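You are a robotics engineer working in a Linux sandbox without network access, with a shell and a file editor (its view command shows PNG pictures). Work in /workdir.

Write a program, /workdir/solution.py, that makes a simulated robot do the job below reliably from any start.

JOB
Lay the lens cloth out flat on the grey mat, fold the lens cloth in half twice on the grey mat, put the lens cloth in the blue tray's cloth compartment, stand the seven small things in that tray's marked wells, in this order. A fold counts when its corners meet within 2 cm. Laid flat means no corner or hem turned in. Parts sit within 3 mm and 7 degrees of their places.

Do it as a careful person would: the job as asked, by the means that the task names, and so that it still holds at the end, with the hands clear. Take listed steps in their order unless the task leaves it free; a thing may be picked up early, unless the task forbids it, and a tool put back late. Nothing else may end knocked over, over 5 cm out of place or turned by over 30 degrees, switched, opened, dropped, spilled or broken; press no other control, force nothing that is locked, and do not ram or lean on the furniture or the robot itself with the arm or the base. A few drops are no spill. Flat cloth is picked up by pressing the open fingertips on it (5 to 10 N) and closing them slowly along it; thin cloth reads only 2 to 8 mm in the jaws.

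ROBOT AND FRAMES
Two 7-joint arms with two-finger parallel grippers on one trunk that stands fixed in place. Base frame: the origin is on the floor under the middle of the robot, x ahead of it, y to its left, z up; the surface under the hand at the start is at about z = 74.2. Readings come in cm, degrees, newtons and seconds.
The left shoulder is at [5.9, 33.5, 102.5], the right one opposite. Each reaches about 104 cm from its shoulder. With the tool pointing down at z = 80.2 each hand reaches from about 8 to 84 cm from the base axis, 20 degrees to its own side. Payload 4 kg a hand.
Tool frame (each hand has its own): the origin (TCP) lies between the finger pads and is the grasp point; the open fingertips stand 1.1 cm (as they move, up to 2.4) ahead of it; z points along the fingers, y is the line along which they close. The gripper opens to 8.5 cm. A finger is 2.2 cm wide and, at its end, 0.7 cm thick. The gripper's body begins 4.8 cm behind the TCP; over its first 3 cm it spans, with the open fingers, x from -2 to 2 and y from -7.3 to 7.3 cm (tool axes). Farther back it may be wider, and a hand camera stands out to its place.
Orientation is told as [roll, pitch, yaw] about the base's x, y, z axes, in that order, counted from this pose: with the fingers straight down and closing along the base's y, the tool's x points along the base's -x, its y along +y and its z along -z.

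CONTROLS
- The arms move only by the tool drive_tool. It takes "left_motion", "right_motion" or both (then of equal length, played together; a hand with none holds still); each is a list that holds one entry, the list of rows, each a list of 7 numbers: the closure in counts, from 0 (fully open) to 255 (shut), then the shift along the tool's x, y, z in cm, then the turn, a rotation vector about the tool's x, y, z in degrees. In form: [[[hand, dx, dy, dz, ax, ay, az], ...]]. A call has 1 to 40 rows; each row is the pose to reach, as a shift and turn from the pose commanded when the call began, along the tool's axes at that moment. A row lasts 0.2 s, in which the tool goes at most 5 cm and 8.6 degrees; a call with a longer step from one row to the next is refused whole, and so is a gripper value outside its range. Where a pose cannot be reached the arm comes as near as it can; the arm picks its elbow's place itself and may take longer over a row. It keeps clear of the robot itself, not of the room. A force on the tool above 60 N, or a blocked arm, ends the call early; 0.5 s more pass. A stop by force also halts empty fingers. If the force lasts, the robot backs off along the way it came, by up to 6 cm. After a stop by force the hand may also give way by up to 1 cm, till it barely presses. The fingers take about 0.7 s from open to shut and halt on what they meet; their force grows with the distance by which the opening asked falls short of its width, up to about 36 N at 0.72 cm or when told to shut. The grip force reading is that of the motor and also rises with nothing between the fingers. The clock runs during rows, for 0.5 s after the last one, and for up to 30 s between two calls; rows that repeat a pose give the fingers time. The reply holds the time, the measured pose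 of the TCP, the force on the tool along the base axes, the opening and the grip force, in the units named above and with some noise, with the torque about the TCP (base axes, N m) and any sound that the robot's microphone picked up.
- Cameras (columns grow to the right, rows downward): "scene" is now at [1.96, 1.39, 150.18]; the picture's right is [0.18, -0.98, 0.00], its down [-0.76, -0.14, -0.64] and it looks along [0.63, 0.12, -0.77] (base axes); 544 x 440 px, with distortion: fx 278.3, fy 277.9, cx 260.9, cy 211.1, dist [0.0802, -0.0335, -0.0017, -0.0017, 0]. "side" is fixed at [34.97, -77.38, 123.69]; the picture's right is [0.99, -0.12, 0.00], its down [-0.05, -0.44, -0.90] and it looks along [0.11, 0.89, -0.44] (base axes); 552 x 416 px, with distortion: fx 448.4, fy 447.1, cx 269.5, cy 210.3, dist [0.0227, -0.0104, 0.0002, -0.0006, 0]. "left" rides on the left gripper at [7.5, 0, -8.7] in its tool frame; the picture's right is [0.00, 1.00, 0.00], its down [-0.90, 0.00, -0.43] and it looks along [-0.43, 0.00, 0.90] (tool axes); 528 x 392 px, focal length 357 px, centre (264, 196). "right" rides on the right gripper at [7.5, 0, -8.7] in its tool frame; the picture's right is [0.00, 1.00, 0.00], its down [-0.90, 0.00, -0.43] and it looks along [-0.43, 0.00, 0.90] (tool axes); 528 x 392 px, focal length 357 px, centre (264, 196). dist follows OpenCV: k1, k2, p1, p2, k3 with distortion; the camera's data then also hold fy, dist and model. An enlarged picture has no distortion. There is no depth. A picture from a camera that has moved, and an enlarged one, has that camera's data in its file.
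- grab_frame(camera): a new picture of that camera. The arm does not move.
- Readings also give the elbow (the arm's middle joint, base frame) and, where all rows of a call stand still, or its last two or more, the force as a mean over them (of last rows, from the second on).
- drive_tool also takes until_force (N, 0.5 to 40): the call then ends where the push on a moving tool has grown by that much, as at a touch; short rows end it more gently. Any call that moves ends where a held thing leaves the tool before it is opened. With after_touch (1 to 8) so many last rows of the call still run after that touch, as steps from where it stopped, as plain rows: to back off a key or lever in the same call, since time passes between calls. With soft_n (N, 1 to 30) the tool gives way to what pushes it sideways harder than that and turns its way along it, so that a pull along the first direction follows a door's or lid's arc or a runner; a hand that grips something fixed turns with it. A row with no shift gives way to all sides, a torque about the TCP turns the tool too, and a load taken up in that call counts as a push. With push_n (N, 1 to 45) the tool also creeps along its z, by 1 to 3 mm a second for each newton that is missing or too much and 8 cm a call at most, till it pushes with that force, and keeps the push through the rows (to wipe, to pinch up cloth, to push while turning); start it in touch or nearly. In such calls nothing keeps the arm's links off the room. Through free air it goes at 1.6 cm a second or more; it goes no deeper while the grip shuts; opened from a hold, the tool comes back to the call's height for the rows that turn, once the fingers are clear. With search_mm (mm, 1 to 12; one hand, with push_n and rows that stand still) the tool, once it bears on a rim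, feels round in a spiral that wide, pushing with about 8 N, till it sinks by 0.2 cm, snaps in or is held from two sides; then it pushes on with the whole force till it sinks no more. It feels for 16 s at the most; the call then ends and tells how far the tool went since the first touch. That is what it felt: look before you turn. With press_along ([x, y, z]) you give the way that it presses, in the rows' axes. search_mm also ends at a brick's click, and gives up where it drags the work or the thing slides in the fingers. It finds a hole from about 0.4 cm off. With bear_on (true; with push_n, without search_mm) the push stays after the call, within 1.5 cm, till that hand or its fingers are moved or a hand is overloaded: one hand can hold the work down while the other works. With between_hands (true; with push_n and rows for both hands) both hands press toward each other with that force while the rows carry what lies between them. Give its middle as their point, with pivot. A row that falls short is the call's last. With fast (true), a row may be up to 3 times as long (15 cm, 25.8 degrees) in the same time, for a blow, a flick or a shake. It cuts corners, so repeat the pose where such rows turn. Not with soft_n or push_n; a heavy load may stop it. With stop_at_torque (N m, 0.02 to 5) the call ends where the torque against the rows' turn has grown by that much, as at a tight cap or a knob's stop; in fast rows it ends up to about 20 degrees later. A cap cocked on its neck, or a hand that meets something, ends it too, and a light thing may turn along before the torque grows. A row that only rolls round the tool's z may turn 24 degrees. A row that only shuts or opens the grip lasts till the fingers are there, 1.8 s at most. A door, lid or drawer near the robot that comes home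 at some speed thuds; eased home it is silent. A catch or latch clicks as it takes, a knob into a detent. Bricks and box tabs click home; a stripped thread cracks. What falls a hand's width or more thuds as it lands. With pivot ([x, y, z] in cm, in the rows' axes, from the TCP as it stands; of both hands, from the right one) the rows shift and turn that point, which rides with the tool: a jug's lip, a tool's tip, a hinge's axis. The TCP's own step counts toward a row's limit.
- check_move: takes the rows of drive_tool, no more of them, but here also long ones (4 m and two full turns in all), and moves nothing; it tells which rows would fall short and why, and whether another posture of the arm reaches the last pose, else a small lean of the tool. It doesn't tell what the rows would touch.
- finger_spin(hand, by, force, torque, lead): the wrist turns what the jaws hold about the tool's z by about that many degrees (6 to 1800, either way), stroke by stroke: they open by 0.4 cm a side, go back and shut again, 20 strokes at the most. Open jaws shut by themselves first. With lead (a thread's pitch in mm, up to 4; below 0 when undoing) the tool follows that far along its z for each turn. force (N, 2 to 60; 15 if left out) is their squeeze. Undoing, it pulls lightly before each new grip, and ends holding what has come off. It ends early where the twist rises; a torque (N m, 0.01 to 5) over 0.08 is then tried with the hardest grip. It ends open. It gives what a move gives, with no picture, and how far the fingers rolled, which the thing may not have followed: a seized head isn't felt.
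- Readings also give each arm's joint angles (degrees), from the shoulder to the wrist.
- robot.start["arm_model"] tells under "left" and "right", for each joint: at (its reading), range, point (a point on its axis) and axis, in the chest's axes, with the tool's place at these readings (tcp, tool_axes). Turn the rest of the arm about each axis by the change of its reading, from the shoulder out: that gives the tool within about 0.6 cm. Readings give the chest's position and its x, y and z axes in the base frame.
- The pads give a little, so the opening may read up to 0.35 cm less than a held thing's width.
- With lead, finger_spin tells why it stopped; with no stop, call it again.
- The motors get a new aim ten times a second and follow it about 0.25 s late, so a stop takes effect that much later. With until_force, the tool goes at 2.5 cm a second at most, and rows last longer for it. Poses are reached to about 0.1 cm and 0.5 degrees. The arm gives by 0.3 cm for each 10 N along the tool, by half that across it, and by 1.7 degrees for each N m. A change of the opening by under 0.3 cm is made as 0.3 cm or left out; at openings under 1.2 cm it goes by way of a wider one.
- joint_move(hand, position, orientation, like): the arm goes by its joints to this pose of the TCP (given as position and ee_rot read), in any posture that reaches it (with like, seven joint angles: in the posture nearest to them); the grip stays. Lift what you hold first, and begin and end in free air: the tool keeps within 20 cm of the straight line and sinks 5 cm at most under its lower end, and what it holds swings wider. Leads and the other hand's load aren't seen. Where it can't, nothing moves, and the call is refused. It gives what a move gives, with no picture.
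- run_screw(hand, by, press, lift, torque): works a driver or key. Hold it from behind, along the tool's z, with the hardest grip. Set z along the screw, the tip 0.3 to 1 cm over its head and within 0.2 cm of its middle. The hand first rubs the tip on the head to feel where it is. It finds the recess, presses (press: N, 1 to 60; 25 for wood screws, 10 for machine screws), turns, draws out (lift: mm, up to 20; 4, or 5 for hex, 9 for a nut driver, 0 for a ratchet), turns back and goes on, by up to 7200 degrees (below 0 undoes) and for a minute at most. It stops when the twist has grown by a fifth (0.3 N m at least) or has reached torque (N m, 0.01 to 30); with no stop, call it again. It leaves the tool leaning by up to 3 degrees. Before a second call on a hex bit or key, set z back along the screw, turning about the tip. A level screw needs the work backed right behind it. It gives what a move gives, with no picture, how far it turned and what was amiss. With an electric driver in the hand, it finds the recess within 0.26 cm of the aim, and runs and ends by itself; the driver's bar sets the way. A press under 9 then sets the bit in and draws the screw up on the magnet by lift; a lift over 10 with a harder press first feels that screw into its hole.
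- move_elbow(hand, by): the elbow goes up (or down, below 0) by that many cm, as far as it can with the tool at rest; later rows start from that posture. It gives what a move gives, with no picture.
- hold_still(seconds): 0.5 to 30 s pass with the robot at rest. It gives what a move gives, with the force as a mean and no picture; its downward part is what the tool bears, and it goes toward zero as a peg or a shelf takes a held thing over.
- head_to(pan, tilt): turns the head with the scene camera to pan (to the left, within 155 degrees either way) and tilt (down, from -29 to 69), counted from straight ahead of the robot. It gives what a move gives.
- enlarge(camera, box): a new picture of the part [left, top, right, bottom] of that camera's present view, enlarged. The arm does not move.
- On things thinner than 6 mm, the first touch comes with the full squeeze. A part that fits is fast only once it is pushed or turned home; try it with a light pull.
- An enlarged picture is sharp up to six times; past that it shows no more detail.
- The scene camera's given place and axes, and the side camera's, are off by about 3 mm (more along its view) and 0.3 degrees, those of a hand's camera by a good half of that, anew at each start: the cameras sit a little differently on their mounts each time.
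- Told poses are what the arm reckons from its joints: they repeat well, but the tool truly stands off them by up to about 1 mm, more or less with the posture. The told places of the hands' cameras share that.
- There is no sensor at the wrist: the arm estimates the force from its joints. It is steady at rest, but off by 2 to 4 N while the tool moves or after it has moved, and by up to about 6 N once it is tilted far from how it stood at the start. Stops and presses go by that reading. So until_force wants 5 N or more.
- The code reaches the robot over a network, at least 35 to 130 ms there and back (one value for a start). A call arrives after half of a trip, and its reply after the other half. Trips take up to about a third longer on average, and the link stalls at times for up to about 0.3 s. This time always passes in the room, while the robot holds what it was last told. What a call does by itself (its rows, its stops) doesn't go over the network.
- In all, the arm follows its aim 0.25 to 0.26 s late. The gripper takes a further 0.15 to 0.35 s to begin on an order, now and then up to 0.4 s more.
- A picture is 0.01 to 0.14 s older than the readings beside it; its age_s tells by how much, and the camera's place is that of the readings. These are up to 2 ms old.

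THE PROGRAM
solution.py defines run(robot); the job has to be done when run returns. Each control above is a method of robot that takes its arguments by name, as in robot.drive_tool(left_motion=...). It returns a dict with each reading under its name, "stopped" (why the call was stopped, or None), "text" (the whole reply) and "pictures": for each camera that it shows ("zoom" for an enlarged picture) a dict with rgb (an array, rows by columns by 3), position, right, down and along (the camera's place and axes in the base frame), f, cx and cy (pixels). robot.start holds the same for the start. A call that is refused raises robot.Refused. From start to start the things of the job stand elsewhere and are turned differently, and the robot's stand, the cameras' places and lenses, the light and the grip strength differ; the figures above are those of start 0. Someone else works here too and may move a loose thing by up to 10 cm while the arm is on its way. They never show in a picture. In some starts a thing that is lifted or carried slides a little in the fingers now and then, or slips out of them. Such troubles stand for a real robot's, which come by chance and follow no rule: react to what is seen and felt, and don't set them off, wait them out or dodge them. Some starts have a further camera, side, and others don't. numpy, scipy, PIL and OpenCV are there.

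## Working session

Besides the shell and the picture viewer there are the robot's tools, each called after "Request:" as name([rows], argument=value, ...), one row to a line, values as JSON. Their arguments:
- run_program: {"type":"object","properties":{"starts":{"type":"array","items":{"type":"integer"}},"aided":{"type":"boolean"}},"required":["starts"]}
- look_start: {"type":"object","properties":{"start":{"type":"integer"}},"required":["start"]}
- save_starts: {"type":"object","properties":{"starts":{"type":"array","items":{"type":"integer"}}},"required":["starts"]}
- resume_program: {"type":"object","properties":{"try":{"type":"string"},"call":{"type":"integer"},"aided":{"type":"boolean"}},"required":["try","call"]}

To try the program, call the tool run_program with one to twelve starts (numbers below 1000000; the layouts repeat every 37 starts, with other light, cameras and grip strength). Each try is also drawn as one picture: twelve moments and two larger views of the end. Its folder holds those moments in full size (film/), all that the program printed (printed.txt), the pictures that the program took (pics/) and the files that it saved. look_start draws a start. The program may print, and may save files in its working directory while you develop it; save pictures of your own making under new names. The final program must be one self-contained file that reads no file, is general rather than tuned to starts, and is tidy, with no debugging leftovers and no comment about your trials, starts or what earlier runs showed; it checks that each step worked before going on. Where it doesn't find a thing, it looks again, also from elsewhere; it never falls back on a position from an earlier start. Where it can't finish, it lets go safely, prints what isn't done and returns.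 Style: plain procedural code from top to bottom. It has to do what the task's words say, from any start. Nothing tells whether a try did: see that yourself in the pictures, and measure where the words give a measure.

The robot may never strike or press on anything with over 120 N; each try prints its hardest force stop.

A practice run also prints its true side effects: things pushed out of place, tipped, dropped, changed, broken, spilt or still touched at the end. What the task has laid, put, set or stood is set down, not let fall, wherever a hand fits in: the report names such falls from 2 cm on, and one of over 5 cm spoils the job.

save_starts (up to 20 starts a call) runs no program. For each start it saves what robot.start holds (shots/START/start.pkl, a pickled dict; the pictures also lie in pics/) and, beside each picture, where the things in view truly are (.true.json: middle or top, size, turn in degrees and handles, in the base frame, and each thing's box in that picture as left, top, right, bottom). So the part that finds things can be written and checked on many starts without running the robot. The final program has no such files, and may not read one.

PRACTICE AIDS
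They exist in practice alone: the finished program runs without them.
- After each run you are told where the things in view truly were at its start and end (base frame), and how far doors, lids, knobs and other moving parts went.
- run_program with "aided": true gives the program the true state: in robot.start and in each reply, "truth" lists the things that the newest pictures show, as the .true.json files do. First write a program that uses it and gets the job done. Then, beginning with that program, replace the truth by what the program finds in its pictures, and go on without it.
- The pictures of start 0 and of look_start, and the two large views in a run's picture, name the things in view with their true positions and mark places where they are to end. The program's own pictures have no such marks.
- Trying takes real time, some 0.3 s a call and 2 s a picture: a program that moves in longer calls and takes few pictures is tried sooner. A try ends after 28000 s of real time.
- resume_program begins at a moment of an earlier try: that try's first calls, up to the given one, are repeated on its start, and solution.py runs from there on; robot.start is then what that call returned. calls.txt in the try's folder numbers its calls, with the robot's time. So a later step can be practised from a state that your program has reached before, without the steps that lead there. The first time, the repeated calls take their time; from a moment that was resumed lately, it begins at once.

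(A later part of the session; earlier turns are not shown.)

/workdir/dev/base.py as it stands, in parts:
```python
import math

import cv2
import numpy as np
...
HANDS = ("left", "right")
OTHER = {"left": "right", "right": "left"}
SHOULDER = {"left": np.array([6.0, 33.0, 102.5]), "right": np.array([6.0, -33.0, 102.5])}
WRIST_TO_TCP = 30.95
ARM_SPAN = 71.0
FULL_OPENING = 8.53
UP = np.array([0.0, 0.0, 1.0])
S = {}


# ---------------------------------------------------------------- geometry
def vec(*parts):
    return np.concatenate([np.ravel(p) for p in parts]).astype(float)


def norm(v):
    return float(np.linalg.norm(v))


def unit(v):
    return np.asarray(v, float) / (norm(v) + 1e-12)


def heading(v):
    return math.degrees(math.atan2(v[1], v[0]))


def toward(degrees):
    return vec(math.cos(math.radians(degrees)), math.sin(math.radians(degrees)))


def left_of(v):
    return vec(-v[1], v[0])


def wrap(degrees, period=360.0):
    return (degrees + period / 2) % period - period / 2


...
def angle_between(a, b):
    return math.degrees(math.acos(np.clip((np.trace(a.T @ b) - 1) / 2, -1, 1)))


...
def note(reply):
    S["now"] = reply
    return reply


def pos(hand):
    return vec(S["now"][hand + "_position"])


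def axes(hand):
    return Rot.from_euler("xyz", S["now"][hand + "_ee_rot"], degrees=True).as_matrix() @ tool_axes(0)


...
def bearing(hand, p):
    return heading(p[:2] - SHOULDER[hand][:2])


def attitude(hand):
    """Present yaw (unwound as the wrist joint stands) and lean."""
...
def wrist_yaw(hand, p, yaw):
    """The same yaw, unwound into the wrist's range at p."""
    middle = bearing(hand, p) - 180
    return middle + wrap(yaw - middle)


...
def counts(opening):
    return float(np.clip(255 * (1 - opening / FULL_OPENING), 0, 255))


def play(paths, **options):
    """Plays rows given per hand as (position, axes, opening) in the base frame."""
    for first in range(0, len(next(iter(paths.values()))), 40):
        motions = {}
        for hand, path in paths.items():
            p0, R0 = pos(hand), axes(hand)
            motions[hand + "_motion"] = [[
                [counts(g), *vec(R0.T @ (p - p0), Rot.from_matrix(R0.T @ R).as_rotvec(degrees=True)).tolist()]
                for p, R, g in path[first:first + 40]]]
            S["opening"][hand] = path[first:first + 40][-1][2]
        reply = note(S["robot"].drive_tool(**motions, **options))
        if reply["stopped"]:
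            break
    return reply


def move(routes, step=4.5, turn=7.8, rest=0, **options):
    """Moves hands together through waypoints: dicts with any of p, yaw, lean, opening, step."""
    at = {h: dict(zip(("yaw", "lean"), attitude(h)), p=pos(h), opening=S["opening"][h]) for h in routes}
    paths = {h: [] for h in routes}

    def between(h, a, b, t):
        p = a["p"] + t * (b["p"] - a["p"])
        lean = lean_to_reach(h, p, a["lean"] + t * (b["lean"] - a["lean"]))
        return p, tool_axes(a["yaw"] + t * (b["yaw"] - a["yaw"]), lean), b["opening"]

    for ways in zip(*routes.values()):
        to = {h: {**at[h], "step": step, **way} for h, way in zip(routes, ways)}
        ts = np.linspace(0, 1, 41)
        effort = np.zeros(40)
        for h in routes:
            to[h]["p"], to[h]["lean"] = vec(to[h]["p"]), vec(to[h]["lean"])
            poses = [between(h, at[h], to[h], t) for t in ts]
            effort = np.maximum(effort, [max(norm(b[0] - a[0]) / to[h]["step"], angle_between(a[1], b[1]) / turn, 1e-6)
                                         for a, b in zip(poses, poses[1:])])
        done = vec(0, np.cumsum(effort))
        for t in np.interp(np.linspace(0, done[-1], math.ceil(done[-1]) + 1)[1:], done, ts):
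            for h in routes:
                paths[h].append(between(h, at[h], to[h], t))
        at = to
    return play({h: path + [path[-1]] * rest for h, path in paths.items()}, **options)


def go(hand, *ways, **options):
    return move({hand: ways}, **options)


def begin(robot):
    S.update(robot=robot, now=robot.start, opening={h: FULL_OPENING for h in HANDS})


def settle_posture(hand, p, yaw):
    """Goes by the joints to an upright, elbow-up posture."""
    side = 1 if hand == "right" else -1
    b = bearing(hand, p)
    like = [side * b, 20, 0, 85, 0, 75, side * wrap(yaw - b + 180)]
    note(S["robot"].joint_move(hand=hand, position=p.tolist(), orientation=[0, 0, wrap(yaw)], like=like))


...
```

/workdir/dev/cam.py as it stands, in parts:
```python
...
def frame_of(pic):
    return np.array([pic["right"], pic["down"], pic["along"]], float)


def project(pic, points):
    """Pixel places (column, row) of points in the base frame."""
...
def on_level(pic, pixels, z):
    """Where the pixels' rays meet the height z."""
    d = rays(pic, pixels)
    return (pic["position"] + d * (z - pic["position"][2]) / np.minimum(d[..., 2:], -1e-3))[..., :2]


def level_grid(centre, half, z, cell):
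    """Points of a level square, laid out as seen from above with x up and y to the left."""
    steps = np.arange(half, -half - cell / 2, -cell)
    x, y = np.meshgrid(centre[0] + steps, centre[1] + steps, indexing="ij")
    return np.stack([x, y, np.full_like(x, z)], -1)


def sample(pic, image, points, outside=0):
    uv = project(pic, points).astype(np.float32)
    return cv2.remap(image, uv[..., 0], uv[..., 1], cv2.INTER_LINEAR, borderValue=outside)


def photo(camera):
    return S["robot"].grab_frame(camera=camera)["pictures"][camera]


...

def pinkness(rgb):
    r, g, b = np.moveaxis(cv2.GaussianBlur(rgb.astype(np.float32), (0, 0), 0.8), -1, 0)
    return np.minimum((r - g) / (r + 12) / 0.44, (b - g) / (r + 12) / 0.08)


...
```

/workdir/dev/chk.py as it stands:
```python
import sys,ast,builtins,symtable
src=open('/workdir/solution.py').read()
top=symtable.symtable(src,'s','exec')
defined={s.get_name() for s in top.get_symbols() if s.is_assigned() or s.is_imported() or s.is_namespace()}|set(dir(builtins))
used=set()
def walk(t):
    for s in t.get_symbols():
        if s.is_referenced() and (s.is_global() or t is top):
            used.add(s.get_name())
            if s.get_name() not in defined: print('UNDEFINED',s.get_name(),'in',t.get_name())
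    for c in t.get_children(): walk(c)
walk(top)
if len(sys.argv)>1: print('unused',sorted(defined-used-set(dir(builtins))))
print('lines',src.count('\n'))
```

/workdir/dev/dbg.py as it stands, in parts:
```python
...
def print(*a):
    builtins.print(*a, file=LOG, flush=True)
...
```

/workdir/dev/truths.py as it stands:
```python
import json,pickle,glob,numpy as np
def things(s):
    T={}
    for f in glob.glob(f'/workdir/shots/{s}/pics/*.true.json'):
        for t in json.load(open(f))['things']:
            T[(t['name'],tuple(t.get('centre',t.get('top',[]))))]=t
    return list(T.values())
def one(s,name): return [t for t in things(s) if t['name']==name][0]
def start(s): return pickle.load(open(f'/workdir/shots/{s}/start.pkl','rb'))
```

View /tmp/a.png

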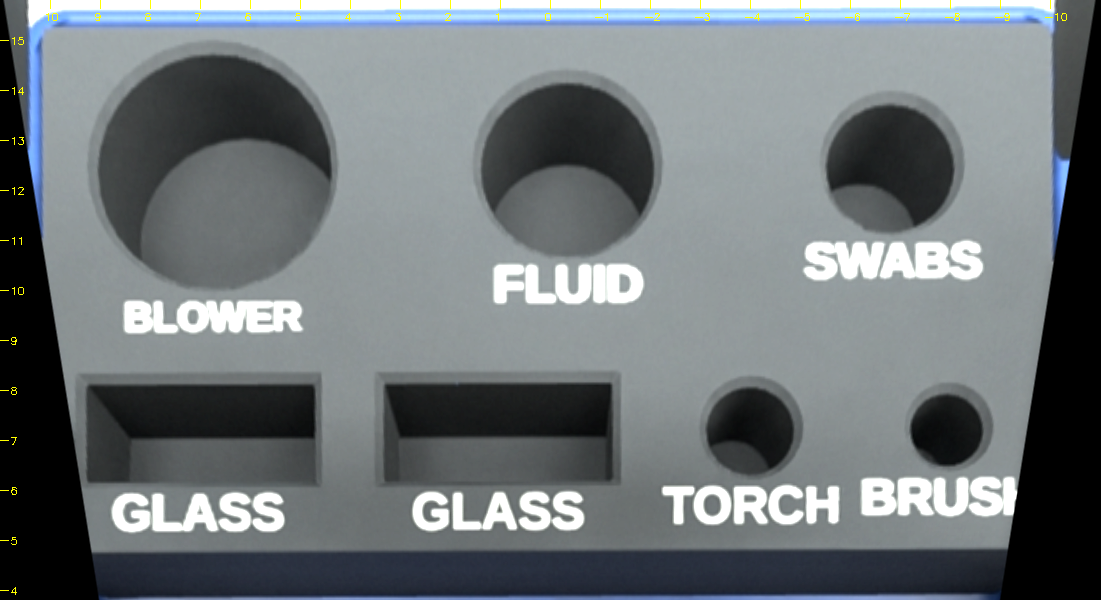

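```bash
cd /workdir; python3 - <<'E'
import re
s=open('dev/base.py').read()
a=s.index('def play(paths'); b=s.index('def move(routes')
new='''def play(paths, **options):
    """Plays rows given per hand as (position, axes, opening) in the base frame."""
    first, total = 0, len(next(iter(paths.values())))
    while first < total:
        gap = max(max(norm(path[first][0] - pos(h)) / 4.7, angle_between(path[first][1], axes(h)) / 8.2)
                  for h, path in paths.items())
        lead = min(int(gap), 20)
        motions = {}
        for hand, path in paths.items():
            p0, R0 = pos(hand), axes(hand)
            rows = [vec(counts(g), R0.T @ (p - p0), Rot.from_matrix(R0.T @ R).as_rotvec(degrees=True))
                    for p, R, g in path[first:first + 40 - lead]]
            rows = [vec(rows[0][0], rows[0][1:] * (k + 1) / (lead + 1)) for k in range(lead)] + rows
            motions[hand + "_motion"] = [[row.tolist() for row in rows]]
            S["opening"][hand] = FULL_OPENING * (1 - rows[-1][0] / 255)
        stopped = note(S["robot"].drive_tool(**motions, **options))["stopped"] or ""
        if stopped and "left the tool" not in stopped:
            return stopped
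        row = re.search(r"row (\\d+)", stopped)
        first += max(int(row.group(1)) - lead, 1) if row else 40 - lead
    return None


'''
s=s[:a]+new+s[b:]
s=s.replace("import math\n","import math\nimport re\n")
open('dev/base.py','w').write(s)
E
cat > dev/bench.py <<'E'


# ---------------------------------------------------------------- the bench

def on_bench(x, y):
    """Base place of a point given from the mat's middle: x away from the robot, y to its left."""
    return S["mat"] + x * toward(S["yaw"]) + y * toward(S["yaw"] + 90)


def from_bench(p):
    d = np.asarray(p)[..., :2] - S["mat"]
    return np.stack([d @ toward(S["yaw"]), d @ toward(S["yaw"] + 90)], -1)


def rough_mat(pic):
    """Middle and turn of the dark square within a light border, or None."""
    grid = level_grid((50, -15), 80, MAT_TOP, 0.5)
    rgb = sample(pic, pic["rgb"], grid).astype(np.float32)
    white = np.percentile(rgb.min(-1), 95)
    light = (rgb.min(-1) > 0.65 * white).astype(np.float32)
    grey = ((rgb.max(-1) < 0.6 * white) & (rgb.min(-1) > 0.6 * rgb.max(-1))).astype(np.float32)
    offsets = level_grid((0, 0), 31, 0, 0.5)[..., :2]
    best = (0.0, None, None)
    for yaw in range(-45, 45, 3):
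        out = np.maximum(abs(offsets @ toward(yaw)), abs(offsets @ toward(yaw + 90))) - MAT_HALF
        inside, border = (out < -0.5).astype(np.float32), ((out > 0.5) & (out < 2.5)).astype(np.float32)
        score = cv2.filter2D(grey, -1, inside / inside.sum()) * cv2.filter2D(light, -1, border / border.sum())
        if score.max() > best[0]:
            best = (score.max(), grid[np.unravel_index(score.argmax(), score.shape)][:2], yaw)
    return best[1:] if best[0] > 0.4 else None


def mat_edges(pic, middle, yaw, span):
    """Points on the mat's edges in a picture, with each one's side (0 to 3)."""
    light = pic["rgb"].astype(np.float32).min(-1)
    across = np.linspace(-span, span, 61)
    points, sides = [], []
    for side in range(4):
        out = toward(yaw + 90 * side)
        for along in np.arange(-17, 17.1, 1.0):
            line = middle + along * left_of(out) + (MAT_HALF + across[:, None]) * out
            profile = sample(pic, light, np.c_[line, np.full(61, MAT_TOP)][None], np.nan)[0]
            dark, bright = profile[:6].mean(), profile[-6:].mean()
            if bright > 1.8 * dark and np.ptp(profile) < 1.25 * (bright - dark):
                share = np.clip((profile - dark) / (bright - dark), 0, 1).mean()
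                points.append(middle + along * left_of(out) + (MAT_HALF + span * (1 - 2 * share)) * out)
                sides.append(side)
    return np.reshape(points, (-1, 2)), np.array(sides)


def edge_misses(points, sides, middle, yaw):
    turn = np.radians(yaw + 90 * sides)
    return ((points - middle) * np.c_[np.cos(turn), np.sin(turn)]).sum(1) - MAT_HALF


def fit_mat(pic, middle, yaw):
    for span in (2.0, 1.0):
        points, sides = mat_edges(pic, middle, yaw, span)
        if len(points) < 40:
            return None
        fit = optimize.least_squares(lambda v: edge_misses(points, sides, v[:2], v[2]), vec(middle, yaw),
                                     loss="soft_l1", f_scale=0.1).x
        middle, yaw = fit[:2], fit[2]
    return middle, yaw
E
python3 - <<'E'
s=open('/workdir/dev/base.py').read()
s=s.replace("FULL_OPENING = 8.53\n","FULL_OPENING = 8.53\nTABLE_TOP = 74.0\nMAT_TOP = 74.2\nMAT_HALF = 19.0\n")
open('/workdir/dev/base.py','w').write(s)
E
cat > dev/lib.py <<'E'
import os
for _f in ("base","cam","bench","things","cloth","fold","main"):
    _p=f"/workdir/dev/{_f}.py"
    if os.path.exists(_p): exec(compile(open(_p).read(),_p,"exec"))
E
python3 - <<'E'
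import sys,time; sys.path.insert(0,'dev')
from lib import *
from truths import *
for s in range(37):
    st=start(s); m=one(s,'grey mat'); p=st['pictures']['scene']; t=time.time()
    r=rough_mat(p); f=fit_mat(p,*r) if r else None
    print(s, None if not f else (np.round(f[0]-m['top'][:2],2), round(f[1],2)), round(time.time()-t,1), end=' | ')
E
```

```text
0 (array([ 0.07, -0.03]), np.float64(0.33)) 0.4 | 1 (array([-0.17,  0.33]), np.float64(0.01)) 0.4 | 2 (array([-0.21, -0.03]), np.float64(0.35)) 0.4 | 3 (array([ 0.18, -0.6 ]), np.float64(-0.25)) 0.3 | 4 (array([-0.53, -0.39]), np.float64(-0.13)) 0.4 | 5 (array([3.33, 4.13]), np.float64(-44.87)) 0.3 | 6 (array([-0.15,  0.4 ]), np.float64(0.06)) 0.3 | 7 (array([-0.41,  0.16]), np.float64(0.4)) 0.3 | 8 (array([-0.5 , -0.38]), np.float64(0.34)) 0.3 | 9 (array([-1.23, -0.16]), np.float64(0.07)) 0.3 | 10 (array([-0.29, -0.35]), np.float64(0.02)) 0.3 | 11 (array([-0.16,  0.03]), np.float64(0.33)) 0.3 | 12 (array([-0.11, -0.2 ]), np.float64(0.04)) 0.3 | 13 (array([-1.22, -0.51]), np.float64(0.15)) 0.3 | 14 (array([-0.04,  0.63]), np.float64(-0.07)) 0.3 | 15 (array([-0.23, -0.27]), np.float64(0.14)) 0.3 | 16 (array([-0.42,  0.01]), np.float64(0.26)) 0.3 | 17 (array([0.16, 0.36]), np.float64(-0.11)) 0.3 | 18 (array([-0.71,  0.28]), np.float64(0.37)) 0.3 | 19 (array([-0.21, -0.26]), np.float64(-0.18)) 0.3 | 20 (array([-0.62, -0.4 ]), np.float64(0.39)) 0.3 | 21 (array([-0.38, -0.08]), np.float64(0.16)) 0.3 | 22 (array([ 0.03, -0.08]), np.float64(0.11)) 0.3 | 23 (array([ 0.75, -0.21]), np.float64(-0.39)) 0.3 | 24 (array([0.42, 0.07]), np.float64(0.15)) 0.3 | 25 (array([-0.22, -0.04]), np.float64(0.06)) 0.3 | 26 (array([-0.39,  0.28]), np.float64(-0.28)) 0.3 | 27 (array([0.01, 0.32]), np.float64(0.28)) 0.3 | 28 (array([-0.78, -0.03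]), np.float64(-0.0)) 0.3 | 29 (array([-0.04,  0.39]), np.float64(0.12)) 0.3 | 30 (array([-0.53, -0.5 ]), np.float64(0.08)) 0.3 | 31 (array([-0.79,  0.07]), np.float64(-0.18)) 0.3 | 32 (array([-0.53, -0.41]), np.float64(-0.01)) 0.3 | 33 (array([-0.1 , -0.13]), np.float64(0.16)) 0.3 | 34 (array([-0.14, -0.04]), np.float64(0.2)) 0.3 | 35 (array([-0.17, -0.48]), np.float64(0.38)) 0.4 | 36 (array([ 0.  , -0.16]), np.float64(0.29)) 0.4 | 
```

```bash
cd /workdir; python3 - <<'E'
s=open('dev/cam.py').read()
a=s.index('def photo(camera)'); b=s.index('def pinkness')
new='''def remounted(pic, mount):
    """The picture with its camera shifted (cm) and turned (degrees) along the camera's own axes."""
    frame = frame_of(pic)
    right, down, along = Rot.from_rotvec(mount[3:], degrees=True).as_matrix().T @ frame
    return {**pic, "position": pic["position"] + mount[:3] @ frame, "right": right, "down": down, "along": along}


def photo(camera):
    return remounted(S["robot"].grab_frame(camera=camera)["pictures"][camera], S["mount"][camera])


def zoom(camera, pic, points):
    """An enlarged picture that holds the given points; pic is the camera's present whole view."""
    size = vec(pic["rgb"].shape[1::-1])
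    uv = project(pic, np.reshape(points, (-1, 3)))
    half = min(max(np.ptp(uv, axis=0) / size), 1.0) * size / 2
    middle = np.clip((uv.min(0) + uv.max(0)) / 2, half, size - half)
    reply = S["robot"].enlarge(camera=camera, box=vec(middle - half, middle + half).tolist())
    return remounted(reply["pictures"]["zoom"], S["mount"][camera])


'''
open('dev/cam.py','w').write(s[:a]+new+s[b:])
s=open('dev/base.py').read()
s=s.replace('''    S.update(robot=robot, now=robot.start, opening={h: FULL_OPENING for h in HANDS})
''','''    S.update(robot=robot, now=robot.start, opening={h: FULL_OPENING for h in HANDS},
             mount={camera: np.zeros(6) for camera in HANDS + ("scene",)})
''')
open('dev/base.py','w').write(s)
s=open('dev/bench.py').read()
s=s.replace("np.arange(-17, 17.1, 1.0)","np.arange(-18, 18.1, 0.5)").replace("len(points) < 40","len(points) < 80")
s+='''

def within_reach(hand, xy, nearest, farthest):
    d = xy - SHOULDER[hand][:2]
    return SHOULDER[hand][:2] + unit(d) * np.clip(norm(d), nearest, farthest)


def parking(hand):
    return vec(within_reach(hand, on_bench(0, 48 * SIDE[hand]), 36, 56), 108)


def park(*hands):
    """Takes hands up and out of the scene camera's view of the work."""
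    routes = {}
    for h in hands or S["hands"]:
        p = parking(h)
        routes[h] = [dict(p=vec(pos(h)[:2], max(pos(h)[2], 96))),
                     dict(p=p, yaw=bearing(h, p) - 180 + 60 * SIDE[h], lean=(0, 0))]
    move(routes)


def turn_head(xy):
    d = vec(xy) - photo("scene")["position"][:2]
    note(S["robot"].head_to(pan=heading(d), tilt=min(math.degrees(math.atan2(76, norm(d))), 68)))
    S["scene"] = photo("scene")


def hand_view(hand, target, height, yaw):
    """A picture of the target from the hand's camera, that high above it."""
    p = vec(target[:2] + (7.5 - 0.27 * height) * toward(yaw), target[2] + height - 8.7)
    go(hand, dict(p=p, yaw=wrist_yaw(hand, p, yaw), lean=(0, 0), opening=FULL_OPENING), rest=2)
    return photo(hand)


def find_bench():
    """Finds the mat, clears the view and corrects all cameras on the mat's edges."""
    for aim in (None, (50, 0), (40, -40), (40, 40)):
        if aim:
            turn_head(aim)
        found = rough_mat(photo("scene"))
        if found:
            break
    else:
        return False
    S["mat"], turn = found
    S["yaw"] = heading(S["mat"]) + wrap(turn - heading(S["mat"]), 90)
    S["hands"] = [h for h in HANDS if norm(S["mat"] - SHOULDER[h][:2]) < 88]
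    for h in S["hands"]:
        settle_posture(h, parking(h), bearing(h, parking(h)) - 180 + 60 * SIDE[h])
    turn_head(on_bench(0, 8))
    found = rough_mat(S["scene"])
    found = found and fit_mat(S["scene"], *found)
    if not found:
        return False
    S["mat"], S["yaw"] = found[0], S["yaw"] + wrap(found[1] - S["yaw"], 90)
    views = [("scene", zoom("scene", S["scene"], level_grid(S["mat"], 23, MAT_TOP, 23)))]
    for h in S["hands"]:
        corner = min((on_bench(x, 15 * SIDE[h]) for x in (-15, 15)),
                     key=lambda c: abs(norm(c - SHOULDER[h][:2]) - 46))
        go(h, dict(p=vec(corner, 102)))
        for height, turn in zip((36, 30, 36, 30) if h == "left" else (36, 20, 20, 20, 20), (-90, 0, 90, 130, -130)):
            views.append((h, hand_view(h, vec(corner, MAT_TOP), height, bearing(h, corner) - 180 + turn)))
        park(h)
    calibrate(views)
    S["scene"] = photo("scene")
    return True


def calibrate(views):
    cameras = list(S["mount"])
    spread = np.tile([0.2, 0.2, 0.3, 0.2, 0.2, 0.2], 3)
    for span in (2.0, 0.8):
        seen = []
        for camera, pic in views:
            fixed = remounted(pic, S["mount"][camera])
            points, sides = mat_edges(fixed, S["mat"], S["yaw"], span)
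            if len(points):
                seen.append((cameras.index(camera), pic, project(fixed, np.c_[points, [MAT_TOP] * len(points)]), sides))

        def misses(v):
            mounts = v[3:].reshape(3, 6)
            return vec(*[edge_misses(on_level(remounted(pic, mounts[k]), uv, MAT_TOP), sides, v[:2], v[2])
                         for k, pic, uv, sides in seen], 0.08 * v[3:] / spread)

        fit = optimize.least_squares(misses, vec(S["mat"], S["yaw"], *S["mount"].values()), loss="cauchy",
                                     f_scale=0.08 * span).x
        S.update(mat=fit[:2], yaw=fit[2], mount=dict(zip(cameras, fit[3:].reshape(3, 6))))
'''
open('dev/bench.py','w').write(s)
s=open('dev/base.py').read()
s=s.replace('SHOULDER = {','SIDE = {"left": 1, "right": -1}\nSHOULDER = {',1)
open('dev/base.py','w').write(s)
E
cat > dev/dbg.py <<'E'


import pickle, time, builtins
LOG=open("log.txt","w")
def print(*a):
    builtins.print(*[np.round(x,2) if isinstance(x,(np.ndarray,float)) else x for x in a], file=LOG, flush=True)
def dump(name, obj):
    pickle.dump(obj, open(name + ".pkl", "wb"))
def truth(name):
    return [t for t in S.get("truth",{}).values() if t["name"] == name]
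def st(tag, h="left"):
    n=S["now"]; y,l=attitude(h)
    print(tag, h[0], n["t"], n[h+"_position"], round(y), l.round(), "F", n[h+"_ft_force"], "w", n[h+"_grip_width"], n[h+"_grasp_force"], (n["stopped"] or "")[:90])
class Spy:
    def __init__(s, r): s.r=r; s.start=r.start; s.Refused=r.Refused; s.n=0; S["t0"]=time.time()
    def __getattr__(s, name):
        def call(**k):
            s.n+=1
            r=getattr(s.r,name)(**k)
            ts=r.get("truth") or []
            if ts and name in ("grab_frame","enlarge"):
                old={k:t for k,t in S.get("truth",{}).items() if t["name"] not in {u["name"] for u in ts}}
                S["truth"]={**old,**{(t["name"],i):t for i,t in enumerate(ts)}}
            extra=[x[:200] for x in r["text"].split("\n") if x and not x.startswith(("t:","left","right","chest","head","stopped"))]
            if name not in ("grab_frame","enlarge") and (extra or r.get("stopped")): print("    #%d"%s.n, name, (r.get("stopped") or "")[:110], *extra)
            return r
        return call
_begin=begin
def begin(robot): _begin(Spy(robot))
def mark(*a): print("#%d t=%.0f rt=%.0f"%(S["robot"].n,S["now"]["t"],time.time()-S["t0"]),*a)
def corners():
    return np.array(truth("lens cloth")[0]["own_corners"])[:,:2]
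def wait(s):
    return note(S["robot"].hold_still(seconds=s))
E
cat > dev/s1.py <<'E'
_cal=calibrate
def calibrate(views):
    dump("views",(views,S["mat"],S["yaw"])); _cal(views)
def run(robot):
    begin(robot)
    ok=find_bench(); mark(ok,S["mat"],S["yaw"],*S["mount"].values()); print(truth("grey mat"))
    D={"mount":S["mount"],"mat":S["mat"],"yaw":S["yaw"],"scene":S["scene"]}
    box=lambda x0,x1,y0,y1,z:[vec(on_bench(x,y),zz) for x in (x0,x1) for y in (y0,y1) for zz in (74,z)]
    D["zthings"]=zoom("scene",S["scene"],box(-22,14,19,56,85))
    D["ztray"]=zoom("scene",S["scene"],box(-20,18,-45,-19,78))
    D["truth"]=dict(S["truth"])
    h=S["hands"][0]; c=on_bench(-5,36); D["things"]=[]
    for turn in (-90,0,90):
        D["things"].append(hand_view(h,vec(c,78),38,S["yaw"]-180+turn)); st("view",h)
    for nm in ("air blower","lens fluid bottle","swab tube","pen torch","lens brush","cover glass box"):
        t=truth(nm)[0]; c=vec(t["centre"][:2],80)
        D[nm]=hand_view(h,c,19,bearing(h,c)-180); st(nm,h)
    park(h); h="right"; c=vec(on_bench(8.3,-32),77.4); D["wells"]=[]
    for turn in (-90,0,90):
        D["wells"].append(hand_view(h,c,24,bearing(h,c)-180+turn)); st("wells",h)
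    park(h); dump("D",D); mark("end")
E
cat > dev/mk.sh <<'E'
cd /workdir; F=""; for f in "$@"; do F="$F dev/$f.py"; done; cat dev/base.py dev/cam.py dev/bench.py $F > solution.py; python3 dev/chk.py
E
sh dev/mk.sh dbg s1
```

```text
lines 474
```

Request:
run_program(starts=[0,5,6,13,16,20,22,28], aided=true)

```text
start 0: the program ran to its end; ended at 108 s after 58 calls; force stops 0; side effects: none; picture: runs/025_start0/film.png
truly, at the start (base frame, cm): lens cloth middle [63.8, 38.0, 76.0], its own corners [[57.3, 46.6, 74.1], [63.3, 41.2, 74.1], [70.9, 26.2, 74.2], [58.8, 32.6, 74.1]], 21% lying open; grey mat top [51.5, 9.5, 74.2], turned -90.0 degrees; blue tray's cloth compartment top [44.8, -22.5, 74.4], turned -90.0 degrees; air blower middle [45.8, 51.6, 79.2], turned 19.0 degrees; lens fluid bottle middle [48.0, 37.0, 78.6], turned 124.0 degrees; swab tube middle [37.9, 32.6, 78.5], turned -2.0 degrees; pen torch middle [35.8, 38.6, 78.1], turned -118.0 degrees; lens brush middle [45.4, 31.4, 78.4], turned -97.0 degrees; cover glass box middle [40.7, 44.9, 76.5], turned 140.0 degrees; cover glass box middle [37.7, 51.7, 76.5], turned 155.0 degrees; lens care tray middle [50.0, -22.5, 75.7], turned -90.0 degrees
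truly, at the end (base frame, cm): lens cloth middle [63.8, 38.0, 76.0], its own corners [[57.3, 46.6, 74.1], [63.3, 41.2, 74.1], [70.9, 26.2, 74.2], [58.8, 32.6, 74.1]], 21% lying open; grey mat top [51.5, 9.5, 74.2], turned -90.0 degrees; blue tray's cloth compartment top [44.8, -22.5, 74.4], turned -90.0 degrees; air blower middle [45.8, 51.6, 79.2], turned 19.0 degrees; lens fluid bottle middle [48.0, 37.0, 78.6], turned 124.0 degrees; swab tube middle [37.9, 32.6, 78.5], turned -2.0 degrees; pen torch middle [35.8, 38.6, 78.1], turned -118.0 degrees; lens brush middle [45.4, 31.4, 78.4], turned -97.0 degrees; cover glass box middle [40.7, 44.9, 76.5], turned 140.0 degrees; cover glass box middle [37.7, 51.7, 76.5], turned 155.0 degrees; lens care tray middle [50.0, -22.5, 75.7], turned -90.0 degrees

start 5: the program ran to its end; ended at 77 s after 47 calls; force stops 0; side effects: none; picture: runs/025_start5/film.png
truly, at the start (base frame, cm): lens cloth middle [73.7, -49.4, 76.0], its own corners [[77.0, -41.5, 74.1], [75.5, -50.1, 74.1], [71.5, -62.9, 74.3], [68.9, -49.2, 75.4]], 20% lying open; grey mat top [46.7, -61.5, 74.2], turned -135.0 degrees; blue tray's cloth compartment top [19.3, -79.4, 74.4], turned -135.0 degrees; air blower middle [78.3, -24.0, 79.2], turned -152.0 degrees; lens fluid bottle middle [72.7, -18.2, 78.6], turned 168.0 degrees; swab tube middle [64.2, -23.4, 78.5], turned -42.0 degrees; pen torch middle [51.4, -31.6, 78.1], turned -141.0 degrees; lens brush middle [65.1, -40.7, 78.4], turned -129.0 degrees; cover glass box middle [62.6, -30.4, 76.5], turned -137.0 degrees; cover glass box middle [75.1, -12.6, 76.5], turned -46.0 degrees
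truly, at the end (base frame, cm): lens cloth middle [73.7, -49.4, 76.0], its own corners [[77.0, -41.5, 74.1], [75.5, -50.1, 74.1], [71.5, -62.9, 74.3], [68.9, -49.2, 75.4]], 20% lying open; grey mat top [46.7, -61.5, 74.2], turned -135.0 degrees; blue tray's cloth compartment top [19.3, -79.4, 74.4], turned -135.0 degrees; air blower middle [78.3, -24.0, 79.2], turned -152.0 degrees; lens fluid bottle middle [72.7, -18.2, 78.6], turned 168.0 degrees; swab tube middle [64.2, -23.4, 78.5], turned -42.0 degrees; pen torch middle [51.4, -31.6, 78.1], turned -141.0 degrees; lens brush middle [65.1, -40.7, 78.4], turned -129.0 degrees; cover glass box middle [62.6, -30.4, 76.5], turned -137.0 degrees; cover glass box middle [75.1, -12.6, 76.5], turned -46.0 degrees; lens care tray middle [23.0, -83.1, 75.7], turned -135.0 degrees

start 6: the program ran to its end; ended at 114 s after 58 calls; force stops 0; side effects: none; picture: runs/025_start6/film.png
truly, at the start (base frame, cm): lens cloth middle [71.9, 15.4, 75.6], its own corners [[66.6, 22.5, 74.1], [73.5, 17.1, 74.1], [80.7, 5.2, 74.1], [70.6, 16.3, 76.9]], 20% lying open; grey mat top [61.5, -15.5, 74.2], turned -90.0 degrees; blue tray's cloth compartment top [54.8, -47.5, 74.4], turned -90.0 degrees; air blower middle [48.5, 37.4, 79.2], turned -154.0 degrees; lens fluid bottle middle [53.5, 20.0, 78.6], turned 158.0 degrees; swab tube middle [53.9, 11.9, 78.5], turned 113.0 degrees; pen torch middle [44.6, 8.8, 78.1], turned -119.0 degrees; lens brush middle [58.0, 10.6, 78.4], turned -112.0 degrees; cover glass box middle [46.9, 17.4, 76.5], turned 51.0 degrees; cover glass box middle [59.4, 29.1, 76.5], turned -157.0 degrees; lens care tray middle [60.0, -47.5, 75.7], turned -90.0 degrees
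truly, at the end (base frame, cm): lens cloth middle [71.9, 15.4, 75.6], its own corners [[66.6, 22.5, 74.1], [73.5, 17.1, 74.1], [80.7, 5.2, 74.1], [70.6, 16.3, 76.9]], 20% lying open; grey mat top [61.5, -15.5, 74.2], turned -90.0 degrees; blue tray's cloth compartment top [54.8, -47.5, 74.4], turned -90.0 degrees; air blower middle [48.5, 37.4, 79.2], turned -154.0 degrees; lens fluid bottle middle [53.5, 20.0, 78.6], turned 158.0 degrees; swab tube middle [53.9, 11.9, 78.5], turned 113.0 degrees; pen torch middle [44.6, 8.8, 78.1], turned -119.0 degrees; lens brush middle [58.0, 10.6, 78.4], turned -112.0 degrees; cover glass box middle [46.9, 17.4, 76.5], turned 51.0 degrees; cover glass box middle [59.4, 29.1, 76.5], turned -157.0 degrees; lens care tray middle [60.0, -47.5, 75.7], turned -90.0 degrees

start 13: the program ran to its end; ended at 111 s after 58 calls; force stops 0; side effects: none; picture: runs/025_start13/film.png
truly, at the start (base frame, cm): lens cloth middle [54.5, 2.5, 75.7], its own corners [[54.9, 10.6, 74.1], [57.7, 1.9, 75.3], [55.9, -11.0, 74.3], [59.7, -3.8, 74.1]], 21% lying open; grey mat top [51.5, -25.5, 74.2], turned -90.0 degrees; blue tray's cloth compartment top [44.8, -57.5, 74.4], turned -90.0 degrees; air blower middle [49.5, 12.9, 79.2], turned 113.0 degrees; lens fluid bottle middle [34.7, 18.4, 78.6], turned 114.0 degrees; swab tube middle [41.1, 7.6, 78.5], turned 12.0 degrees; pen torch middle [41.5, 3.3, 78.1], turned -108.0 degrees; lens brush middle [49.7, -2.0, 78.4], turned -58.0 degrees; cover glass box middle [33.9, -2.2, 76.5], turned -66.0 degrees; cover glass box middle [41.9, 22.0, 76.5], turned 45.0 degrees; lens care tray middle [50.0, -57.5, 75.7], turned -90.0 degrees
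truly, at the end (base frame, cm): lens cloth middle [54.5, 2.5, 75.7], its own corners [[54.9, 10.6, 74.1], [57.7, 1.9, 75.3], [55.9, -11.0, 74.3], [59.7, -3.8, 74.1]], 21% lying open; grey mat top [51.5, -25.5, 74.2], turned -90.0 degrees; blue tray's cloth compartment top [44.8, -57.5, 74.4], turned -90.0 degrees; air blower middle [49.5, 12.9, 79.2], turned 113.0 degrees; lens fluid bottle middle [34.7, 18.4, 78.6], turned 114.0 degrees; swab tube middle [41.1, 7.6, 78.5], turned 12.0 degrees; pen torch middle [41.5, 3.3, 78.1], turned -108.0 degrees; lens brush middle [49.7, -2.0, 78.4], turned -58.0 degrees; cover glass box middle [33.9, -2.2, 76.5], turned -66.0 degrees; cover glass box middle [41.9, 22.0, 76.5], turned 45.0 degrees; lens care tray middle [50.0, -57.5, 75.7], turned -90.0 degrees

start 16: the program ran to its end; ended at 110 s after 58 calls; force stops 0; side effects: none; picture: runs/025_start16/film.png
truly, at the start (base frame, cm): lens cloth middle [51.0, 35.7, 76.0], its own corners [[49.6, 45.0, 74.1], [53.1, 37.7, 74.1], [55.9, 21.9, 74.3], [46.9, 39.2, 76.9]], 20% lying open; grey mat top [41.5, 4.5, 74.2], turned -90.0 degrees; blue tray's cloth compartment top [34.8, -27.5, 74.4], turned -90.0 degrees; air blower middle [48.4, 51.1, 79.2], turned 44.0 degrees; lens fluid bottle middle [29.2, 53.0, 78.6], turned 93.0 degrees; swab tube middle [24.3, 27.1, 78.5], turned -132.0 degrees; pen torch middle [26.0, 33.2, 78.1], turned -105.0 degrees; lens brush middle [35.5, 29.7, 78.4], turned -60.0 degrees; cover glass box middle [30.4, 38.9, 76.5], turned 121.0 degrees; cover glass box middle [39.3, 31.5, 76.5], turned -83.0 degrees; bench bin middle [80.0, 61.0, 78.2], turned -93.0 degrees; lens care tray middle [40.0, -27.5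, 75.7], turned -90.0 degrees
truly, at the end (base frame, cm): lens cloth middle [51.0, 35.7, 76.0], its own corners [[49.6, 45.0, 74.1], [53.1, 37.7, 74.1], [55.9, 21.9, 74.3], [46.9, 39.2, 76.9]], 20% lying open; grey mat top [41.5, 4.5, 74.2], turned -90.0 degrees; blue tray's cloth compartment top [34.8, -27.5, 74.4], turned -90.0 degrees; air blower middle [48.4, 51.1, 79.2], turned 44.0 degrees; lens fluid bottle middle [29.2, 53.0, 78.6], turned 93.0 degrees; swab tube middle [24.3, 27.1, 78.5], turned -132.0 degrees; pen torch middle [26.0, 33.2, 78.1], turned -105.0 degrees; lens brush middle [35.5, 29.7, 78.4], turned -60.0 degrees; cover glass box middle [30.4, 38.9, 76.5], turned 121.0 degrees; cover glass box middle [39.3, 31.5, 76.5], turned -83.0 degrees; lens care tray middle [40.0, -27.5, 75.7], turned -90.0 degrees

start 20: the program ran to its end; ended at 111 s after 58 calls; force stops 0; side effects: none; picture: runs/025_start20/film.png
truly, at the start (base frame, cm): lens cloth middle [68.3, 29.1, 75.4], its own corners [[69.2, 37.8, 74.1], [71.5, 31.1, 74.1], [73.3, 15.0, 74.1], [61.5, 28.8, 74.1]], 26% lying open; grey mat top [56.5, -5.5, 74.2], turned -90.0 degrees; blue tray's cloth compartment top [49.8, -37.5, 74.4], turned -90.0 degrees; air blower middle [55.3, 45.1, 79.2], turned 89.0 degrees; lens fluid bottle middle [50.8, 30.9, 78.6], turned 178.0 degrees; swab tube middle [50.7, 18.3, 78.5], turned -124.0 degrees; pen torch middle [46.5, 24.1, 78.1], turned -87.0 degrees; lens brush middle [37.6, 19.1, 78.4], turned -90.0 degrees; cover glass box middle [51.7, 25.6, 76.5], turned 21.0 degrees; cover glass box middle [43.1, 31.8, 76.5], turned 26.0 degrees; lens care tray middle [55.0, -37.5, 75.7], turned -90.0 degrees
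truly, at the end (base frame, cm): lens cloth middle [68.3, 29.1, 75.4], its own corners [[69.2, 37.8, 74.1], [71.5, 31.1, 74.1], [73.3, 15.0, 74.1], [61.5, 28.8, 74.1]], 26% lying open; grey mat top [56.5, -5.5, 74.2], turned -90.0 degrees; blue tray's cloth compartment top [49.8, -37.5, 74.4], turned -90.0 degrees; air blower middle [55.3, 45.1, 79.2], turned 89.0 degrees; lens fluid bottle middle [50.8, 30.9, 78.6], turned 178.0 degrees; swab tube middle [50.7, 18.3, 78.5], turned -124.0 degrees; pen torch middle [46.5, 24.1, 78.1], turned -87.0 degrees; lens brush middle [37.6, 19.1, 78.4], turned -90.0 degrees; cover glass box middle [51.7, 25.6, 76.5], turned 21.0 degrees; cover glass box middle [43.1, 31.8, 76.5], turned 26.0 degrees; lens care tray middle [55.0, -37.5, 75.7], turned -90.0 degrees

start 22: the program ran to its end; ended at 115 s after 58 calls; force stops 0; side effects: none; picture: runs/025_start22/film.png
truly, at the start (base frame, cm): lens cloth middle [52.3, 25.0, 75.7], its own corners [[49.9, 33.1, 74.1], [54.0, 23.9, 74.1], [60.8, 14.2, 74.1], [47.4, 21.5, 74.1]], 22% lying open; grey mat top [41.5, -10.5, 74.2], turned -90.0 degrees; blue tray's cloth compartment top [34.8, -42.5, 74.4], turned -90.0 degrees; air blower middle [39.9, 25.4, 79.2], turned 159.0 degrees; lens fluid bottle middle [33.0, 18.7, 78.6], turned -142.0 degrees; swab tube middle [23.8, 12.0, 78.5], turned 29.0 degrees; pen torch middle [38.5, 17.8, 78.1], turned -82.0 degrees; lens brush middle [31.7, 11.8, 78.4], turned -71.0 degrees; cover glass box middle [40.0, 13.0, 76.5], turned 172.0 degrees; cover glass box middle [30.7, 32.3, 76.5], turned -91.0 degrees; lens care tray middle [40.0, -42.5, 75.7], turned -90.0 degrees; bench bin middle [80.0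, 46.0, 78.2], turned -93.0 degrees
truly, at the end (base frame, cm): lens cloth middle [52.3, 25.0, 75.7], its own corners [[49.9, 33.1, 74.1], [54.0, 23.9, 74.1], [60.8, 14.2, 74.1], [47.4, 21.5, 74.1]], 22% lying open; grey mat top [41.5, -10.5, 74.2], turned -90.0 degrees; blue tray's cloth compartment top [34.8, -42.5, 74.4], turned -90.0 degrees; air blower middle [39.9, 25.4, 79.2], turned 159.0 degrees; lens fluid bottle middle [33.0, 18.7, 78.6], turned -142.0 degrees; swab tube middle [23.8, 12.0, 78.5], turned 29.0 degrees; pen torch middle [38.5, 17.8, 78.1], turned -82.0 degrees; lens brush middle [31.7, 11.8, 78.4], turned -71.0 degrees; cover glass box middle [40.0, 13.0, 76.5], turned 172.0 degrees; cover glass box middle [30.7, 32.3, 76.5], turned -91.0 degrees; lens care tray middle [40.0, -42.5, 75.7], turned -90.0 degrees

start 28: the program ran to its end; ended at 107 s after 58 calls; force stops 0; side effects: none; picture: runs/025_start28/film.png
truly, at the start (base frame, cm): lens cloth middle [58.3, 39.1, 75.7], its own corners [[55.3, 45.5, 74.1], [60.1, 39.4, 74.1], [64.7, 27.4, 74.1], [55.2, 37.5, 75.8]], 20% lying open; grey mat top [46.5, 4.5, 74.2], turned -90.0 degrees; blue tray's cloth compartment top [39.8, -27.5, 74.4], turned -90.0 degrees; air blower middle [37.2, 45.8, 79.2], turned 10.0 degrees; lens fluid bottle middle [39.1, 38.1, 78.6], turned 106.0 degrees; swab tube middle [40.8, 55.6, 78.5], turned 175.0 degrees; pen torch middle [28.8, 30.1, 78.1], turned -99.0 degrees; lens brush middle [41.1, 31.4, 78.4], turned -61.0 degrees; cover glass box middle [30.0, 53.2, 76.5], turned -69.0 degrees; cover glass box middle [30.0, 35.5, 76.5], turned -134.0 degrees
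truly, at the end (base frame, cm): lens cloth middle [58.3, 39.1, 75.7], its own corners [[55.3, 45.5, 74.1], [60.1, 39.4, 74.1], [64.7, 27.4, 74.1], [55.2, 37.5, 75.8]], 20% lying open; grey mat top [46.5, 4.5, 74.2], turned -90.0 degrees; blue tray's cloth compartment top [39.8, -27.5, 74.4], turned -90.0 degrees; air blower middle [37.2, 45.8, 79.2], turned 10.0 degrees; lens fluid bottle middle [39.1, 38.1, 78.6], turned 106.0 degrees; swab tube middle [40.8, 55.6, 78.5], turned 175.0 degrees; pen torch middle [28.8, 30.1, 78.1], turned -99.0 degrees; lens brush middle [41.1, 31.4, 78.4], turned -61.0 degrees; cover glass box middle [30.0, 53.2, 76.5], turned -69.0 degrees; cover glass box middle [30.0, 35.5, 76.5], turned -134.0 degrees; lens care tray middle [45.0, -27.5, 75.7], turned -90.0 degrees
```

```bash
cd /workdir; for d in runs/025*; do echo $d; head -c 1500 $d/log.txt | grep -v "^view\|^wells\|^air\|^lens\|^swab\|^pen\|^cover" | cut -c1-260; tail -1 $d/log.txt; done
```

```text
runs/025_start0
#30 t=64 rt=79 True [51.57  9.53] -0.06 [ 0.23  0.06  0.31  0.05 -0.07  0.1 ] [-0.01 -0.1   0.22 -0.09 -0.14  0.26] [ 0.06 -0.62  0.01 -0.35  0.01  0.27]
[{'name': 'grey mat', 'top': [51.5, 9.5, 74.2], 'size': [38.0, 38.0], 'yaw': -90.0}]
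#58 t=108 rt=135 end
#58 t=108 rt=135 end
runs/025_start13
#30 t=68 rt=80 True [ 51.45 -25.41] -0.09 [ 0.17 -0.06 -0.21 -0.18 -0.13  0.04] [-0.14 -0.08  0.38 -0.51 -0.03  0.07] [-0.55 -0.65 -0.4   0.1  -0.14  0.19]
[{'name': 'grey mat', 'top': [51.5, -25.5, 74.2], 'size': [38.0, 38.0], 'yaw': -90.0}]
#58 t=111 rt=136 end
#58 t=111 rt=136 end
runs/025_start16
#30 t=65 rt=80 True [41.46  4.38] 0.33 [-0.13  0.12  0.09  0.16  0.42 -0.37] [ 0.02  0.13 -0.21  0.2  -0.08 -0.44] [ 0.18 -0.1  -0.36  0.09  0.09 -0.34]
[{'name': 'grey mat', 'top': [41.5, 4.5, 74.2], 'size': [38.0, 38.0], 'yaw': -90.0}]
#58 t=110 rt=135 end
#58 t=110 rt=135 end
runs/025_start20
#30 t=68 rt=82 True [56.57 -5.41] 0.08 [-0.11  0.01 -0.16 -0.31 -0.15 -0.05] [ 0.08 -0.34  0.72 -0.65 -0.29 -0.11] [-0.11 -0.6  -0.04 -0.01 -0.12  0.3 ]
[{'name': 'grey mat', 'top': [56.5, -5.5, 74.2], 'size': [38.0, 38.0], 'yaw': -90.0}]
#58 t=111 rt=135 end
#58 t=111 rt=135 end
runs/025_start22
#30 t=71 rt=80 True [ 41.49 -10.56] -0.05 [-0.01  0.01  0.12 -0.14 -0.35  0.03] [-0.05  0.02 -0.18  0.07  0.11 -0.05] [ 0.23 -0.04  0.38 -0.07 -0.1   0.19]
[{'name': 'grey mat', 'top': [41.5, -10.5, 74.2], 'size': [38.0, 38.0], 'yaw': -90.0}]
#58 t=115 rt=132 end
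#58 t=115 rt=132 end
runs/025_start28
#30 t=64 rt=78 True [46.41  4.41] -0.12 [-0.13  0.11 -0.18  0.02 -0.05  0.13] [-0.08  0.06  0.24 -0.08 -0.03  0.18] [ 0.44 -0.71 -0.68  0.01  0.04  0.11]
[{'name': 'grey mat', 'top': [46.5, 4.5, 74.2], 'size': [38.0, 38.0], 'yaw': -90.0}]
#58 t=107 rt=133 end
#58 t=107 rt=133 end
runs/025_start5
#19 t=32 rt=41 True [ 46.51 -61.51] -44.86 [-0.  0.  0.  0.  0.  0.] [-0.15  0.15 -0.04  0.06  0.18 -0.05] [ 0.13 -0.58  0.16 -0.15  0.24  0.02]
[{'name': 'grey mat', 'top': [46.7, -61.5, 74.2], 'size': [38.0, 38.0], 'yaw': -135.0}]
#47 t=77 rt=98 end
#47 t=77 rt=98 end
runs/025_start6
#30 t=70 rt=81 True [ 61.62 -15.31] 0.19 [-0.13  0.09  0.26 -0.25  0.4   0.01] [ 0.07 -0.05  0.76  0.13 -0.01 -0.23] [-0.06 -0.45  0.18 -0.13  0.22 -0.23]
[{'name': 'grey mat', 'top': [61.5, -15.5, 74.2], 'size': [38.0, 38.0], 'yaw': -90.0}]
#58 t=114 rt=133 end
#58 t=114 rt=133 end
```

```bash
cd /workdir; python3 - <<'E'
import sys,pickle; sys.path.insert(0,'dev')
from lib import *
from PIL import Image
rows=[]
for s in (13,22):
    D=pickle.load(open(f'runs/025_start{s}/D.pkl','rb'))
    rows.append(np.hstack([cv2.resize(p['rgb'],(500,380)) for p in (D['zthings'],D['things'][0],D['things'][1])]))
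    print(D['zthings']['rgb'].shape)
Image.fromarray(np.vstack(rows)).save('/tmp/a.png')
E
```

```text
(442, 544, 3)
(442, 544, 3)
```

View /tmp/a.png

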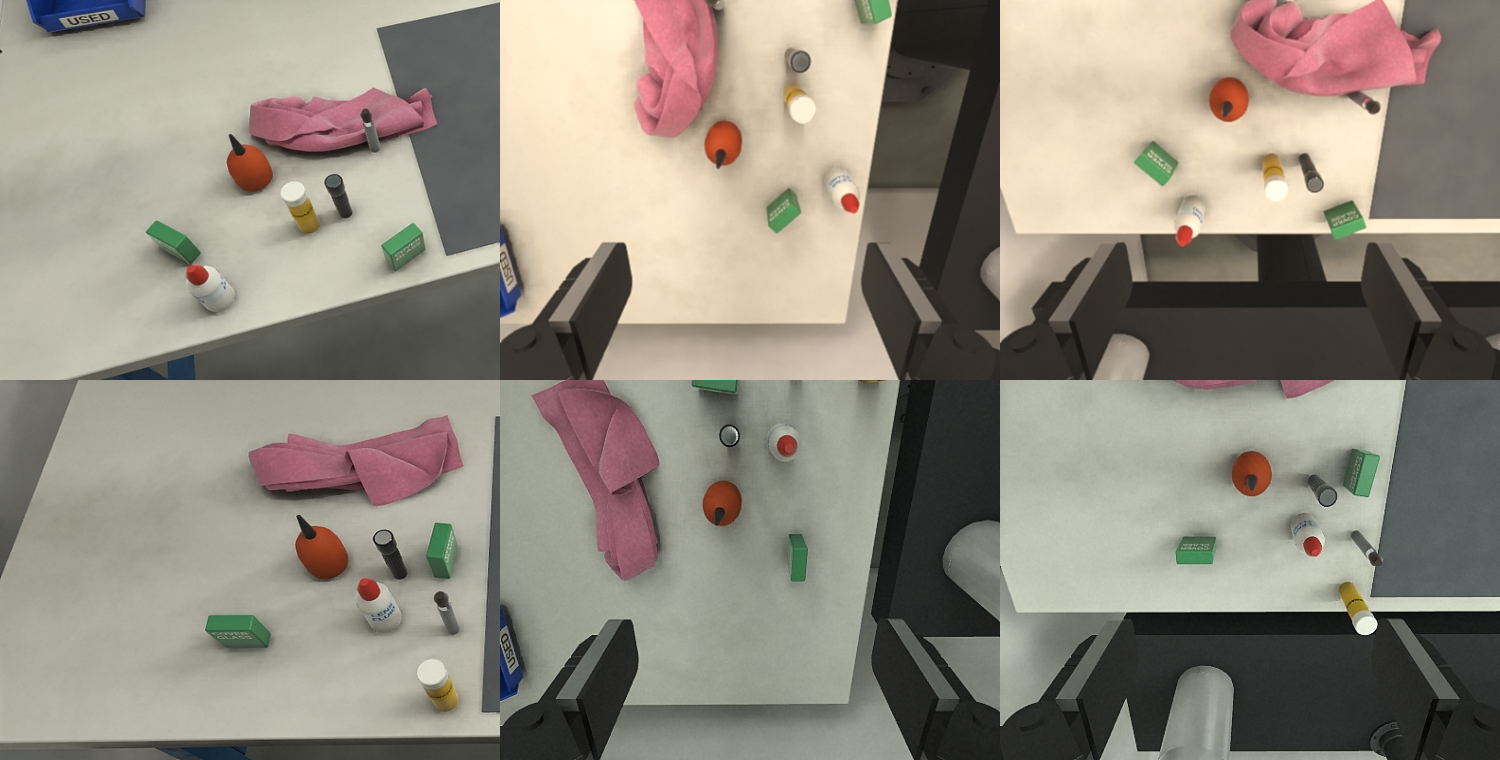

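```bash
cd /workdir; python3 - <<'E'
import sys,pickle; sys.path.insert(0,'dev')
from lib import *
from PIL import Image
names=("air blower","lens fluid bottle","swab tube","pen torch","lens brush","cover glass box")
rows=[]
for s in (0,28):
    D=pickle.load(open(f'runs/025_start{s}/D.pkl','rb')); r=[]
    for nm in names:
        t=[t for t in D['truth'].values() if t['name']==nm][0]; p=D[nm]
        uv=project(p,np.array(t['centre'])); x,y=uv.astype(int)
        im=cv2.getRectSubPix(p['rgb'],(130,170),(float(x),float(y))); r.append(cv2.resize(im,None,fx=2,fy=2,interpolation=cv2.INTER_CUBIC))
    rows.append(np.hstack(r))
Image.fromarray(np.vstack(rows)).save('/tmp/a.png')
E
```

```text
(no output)
```

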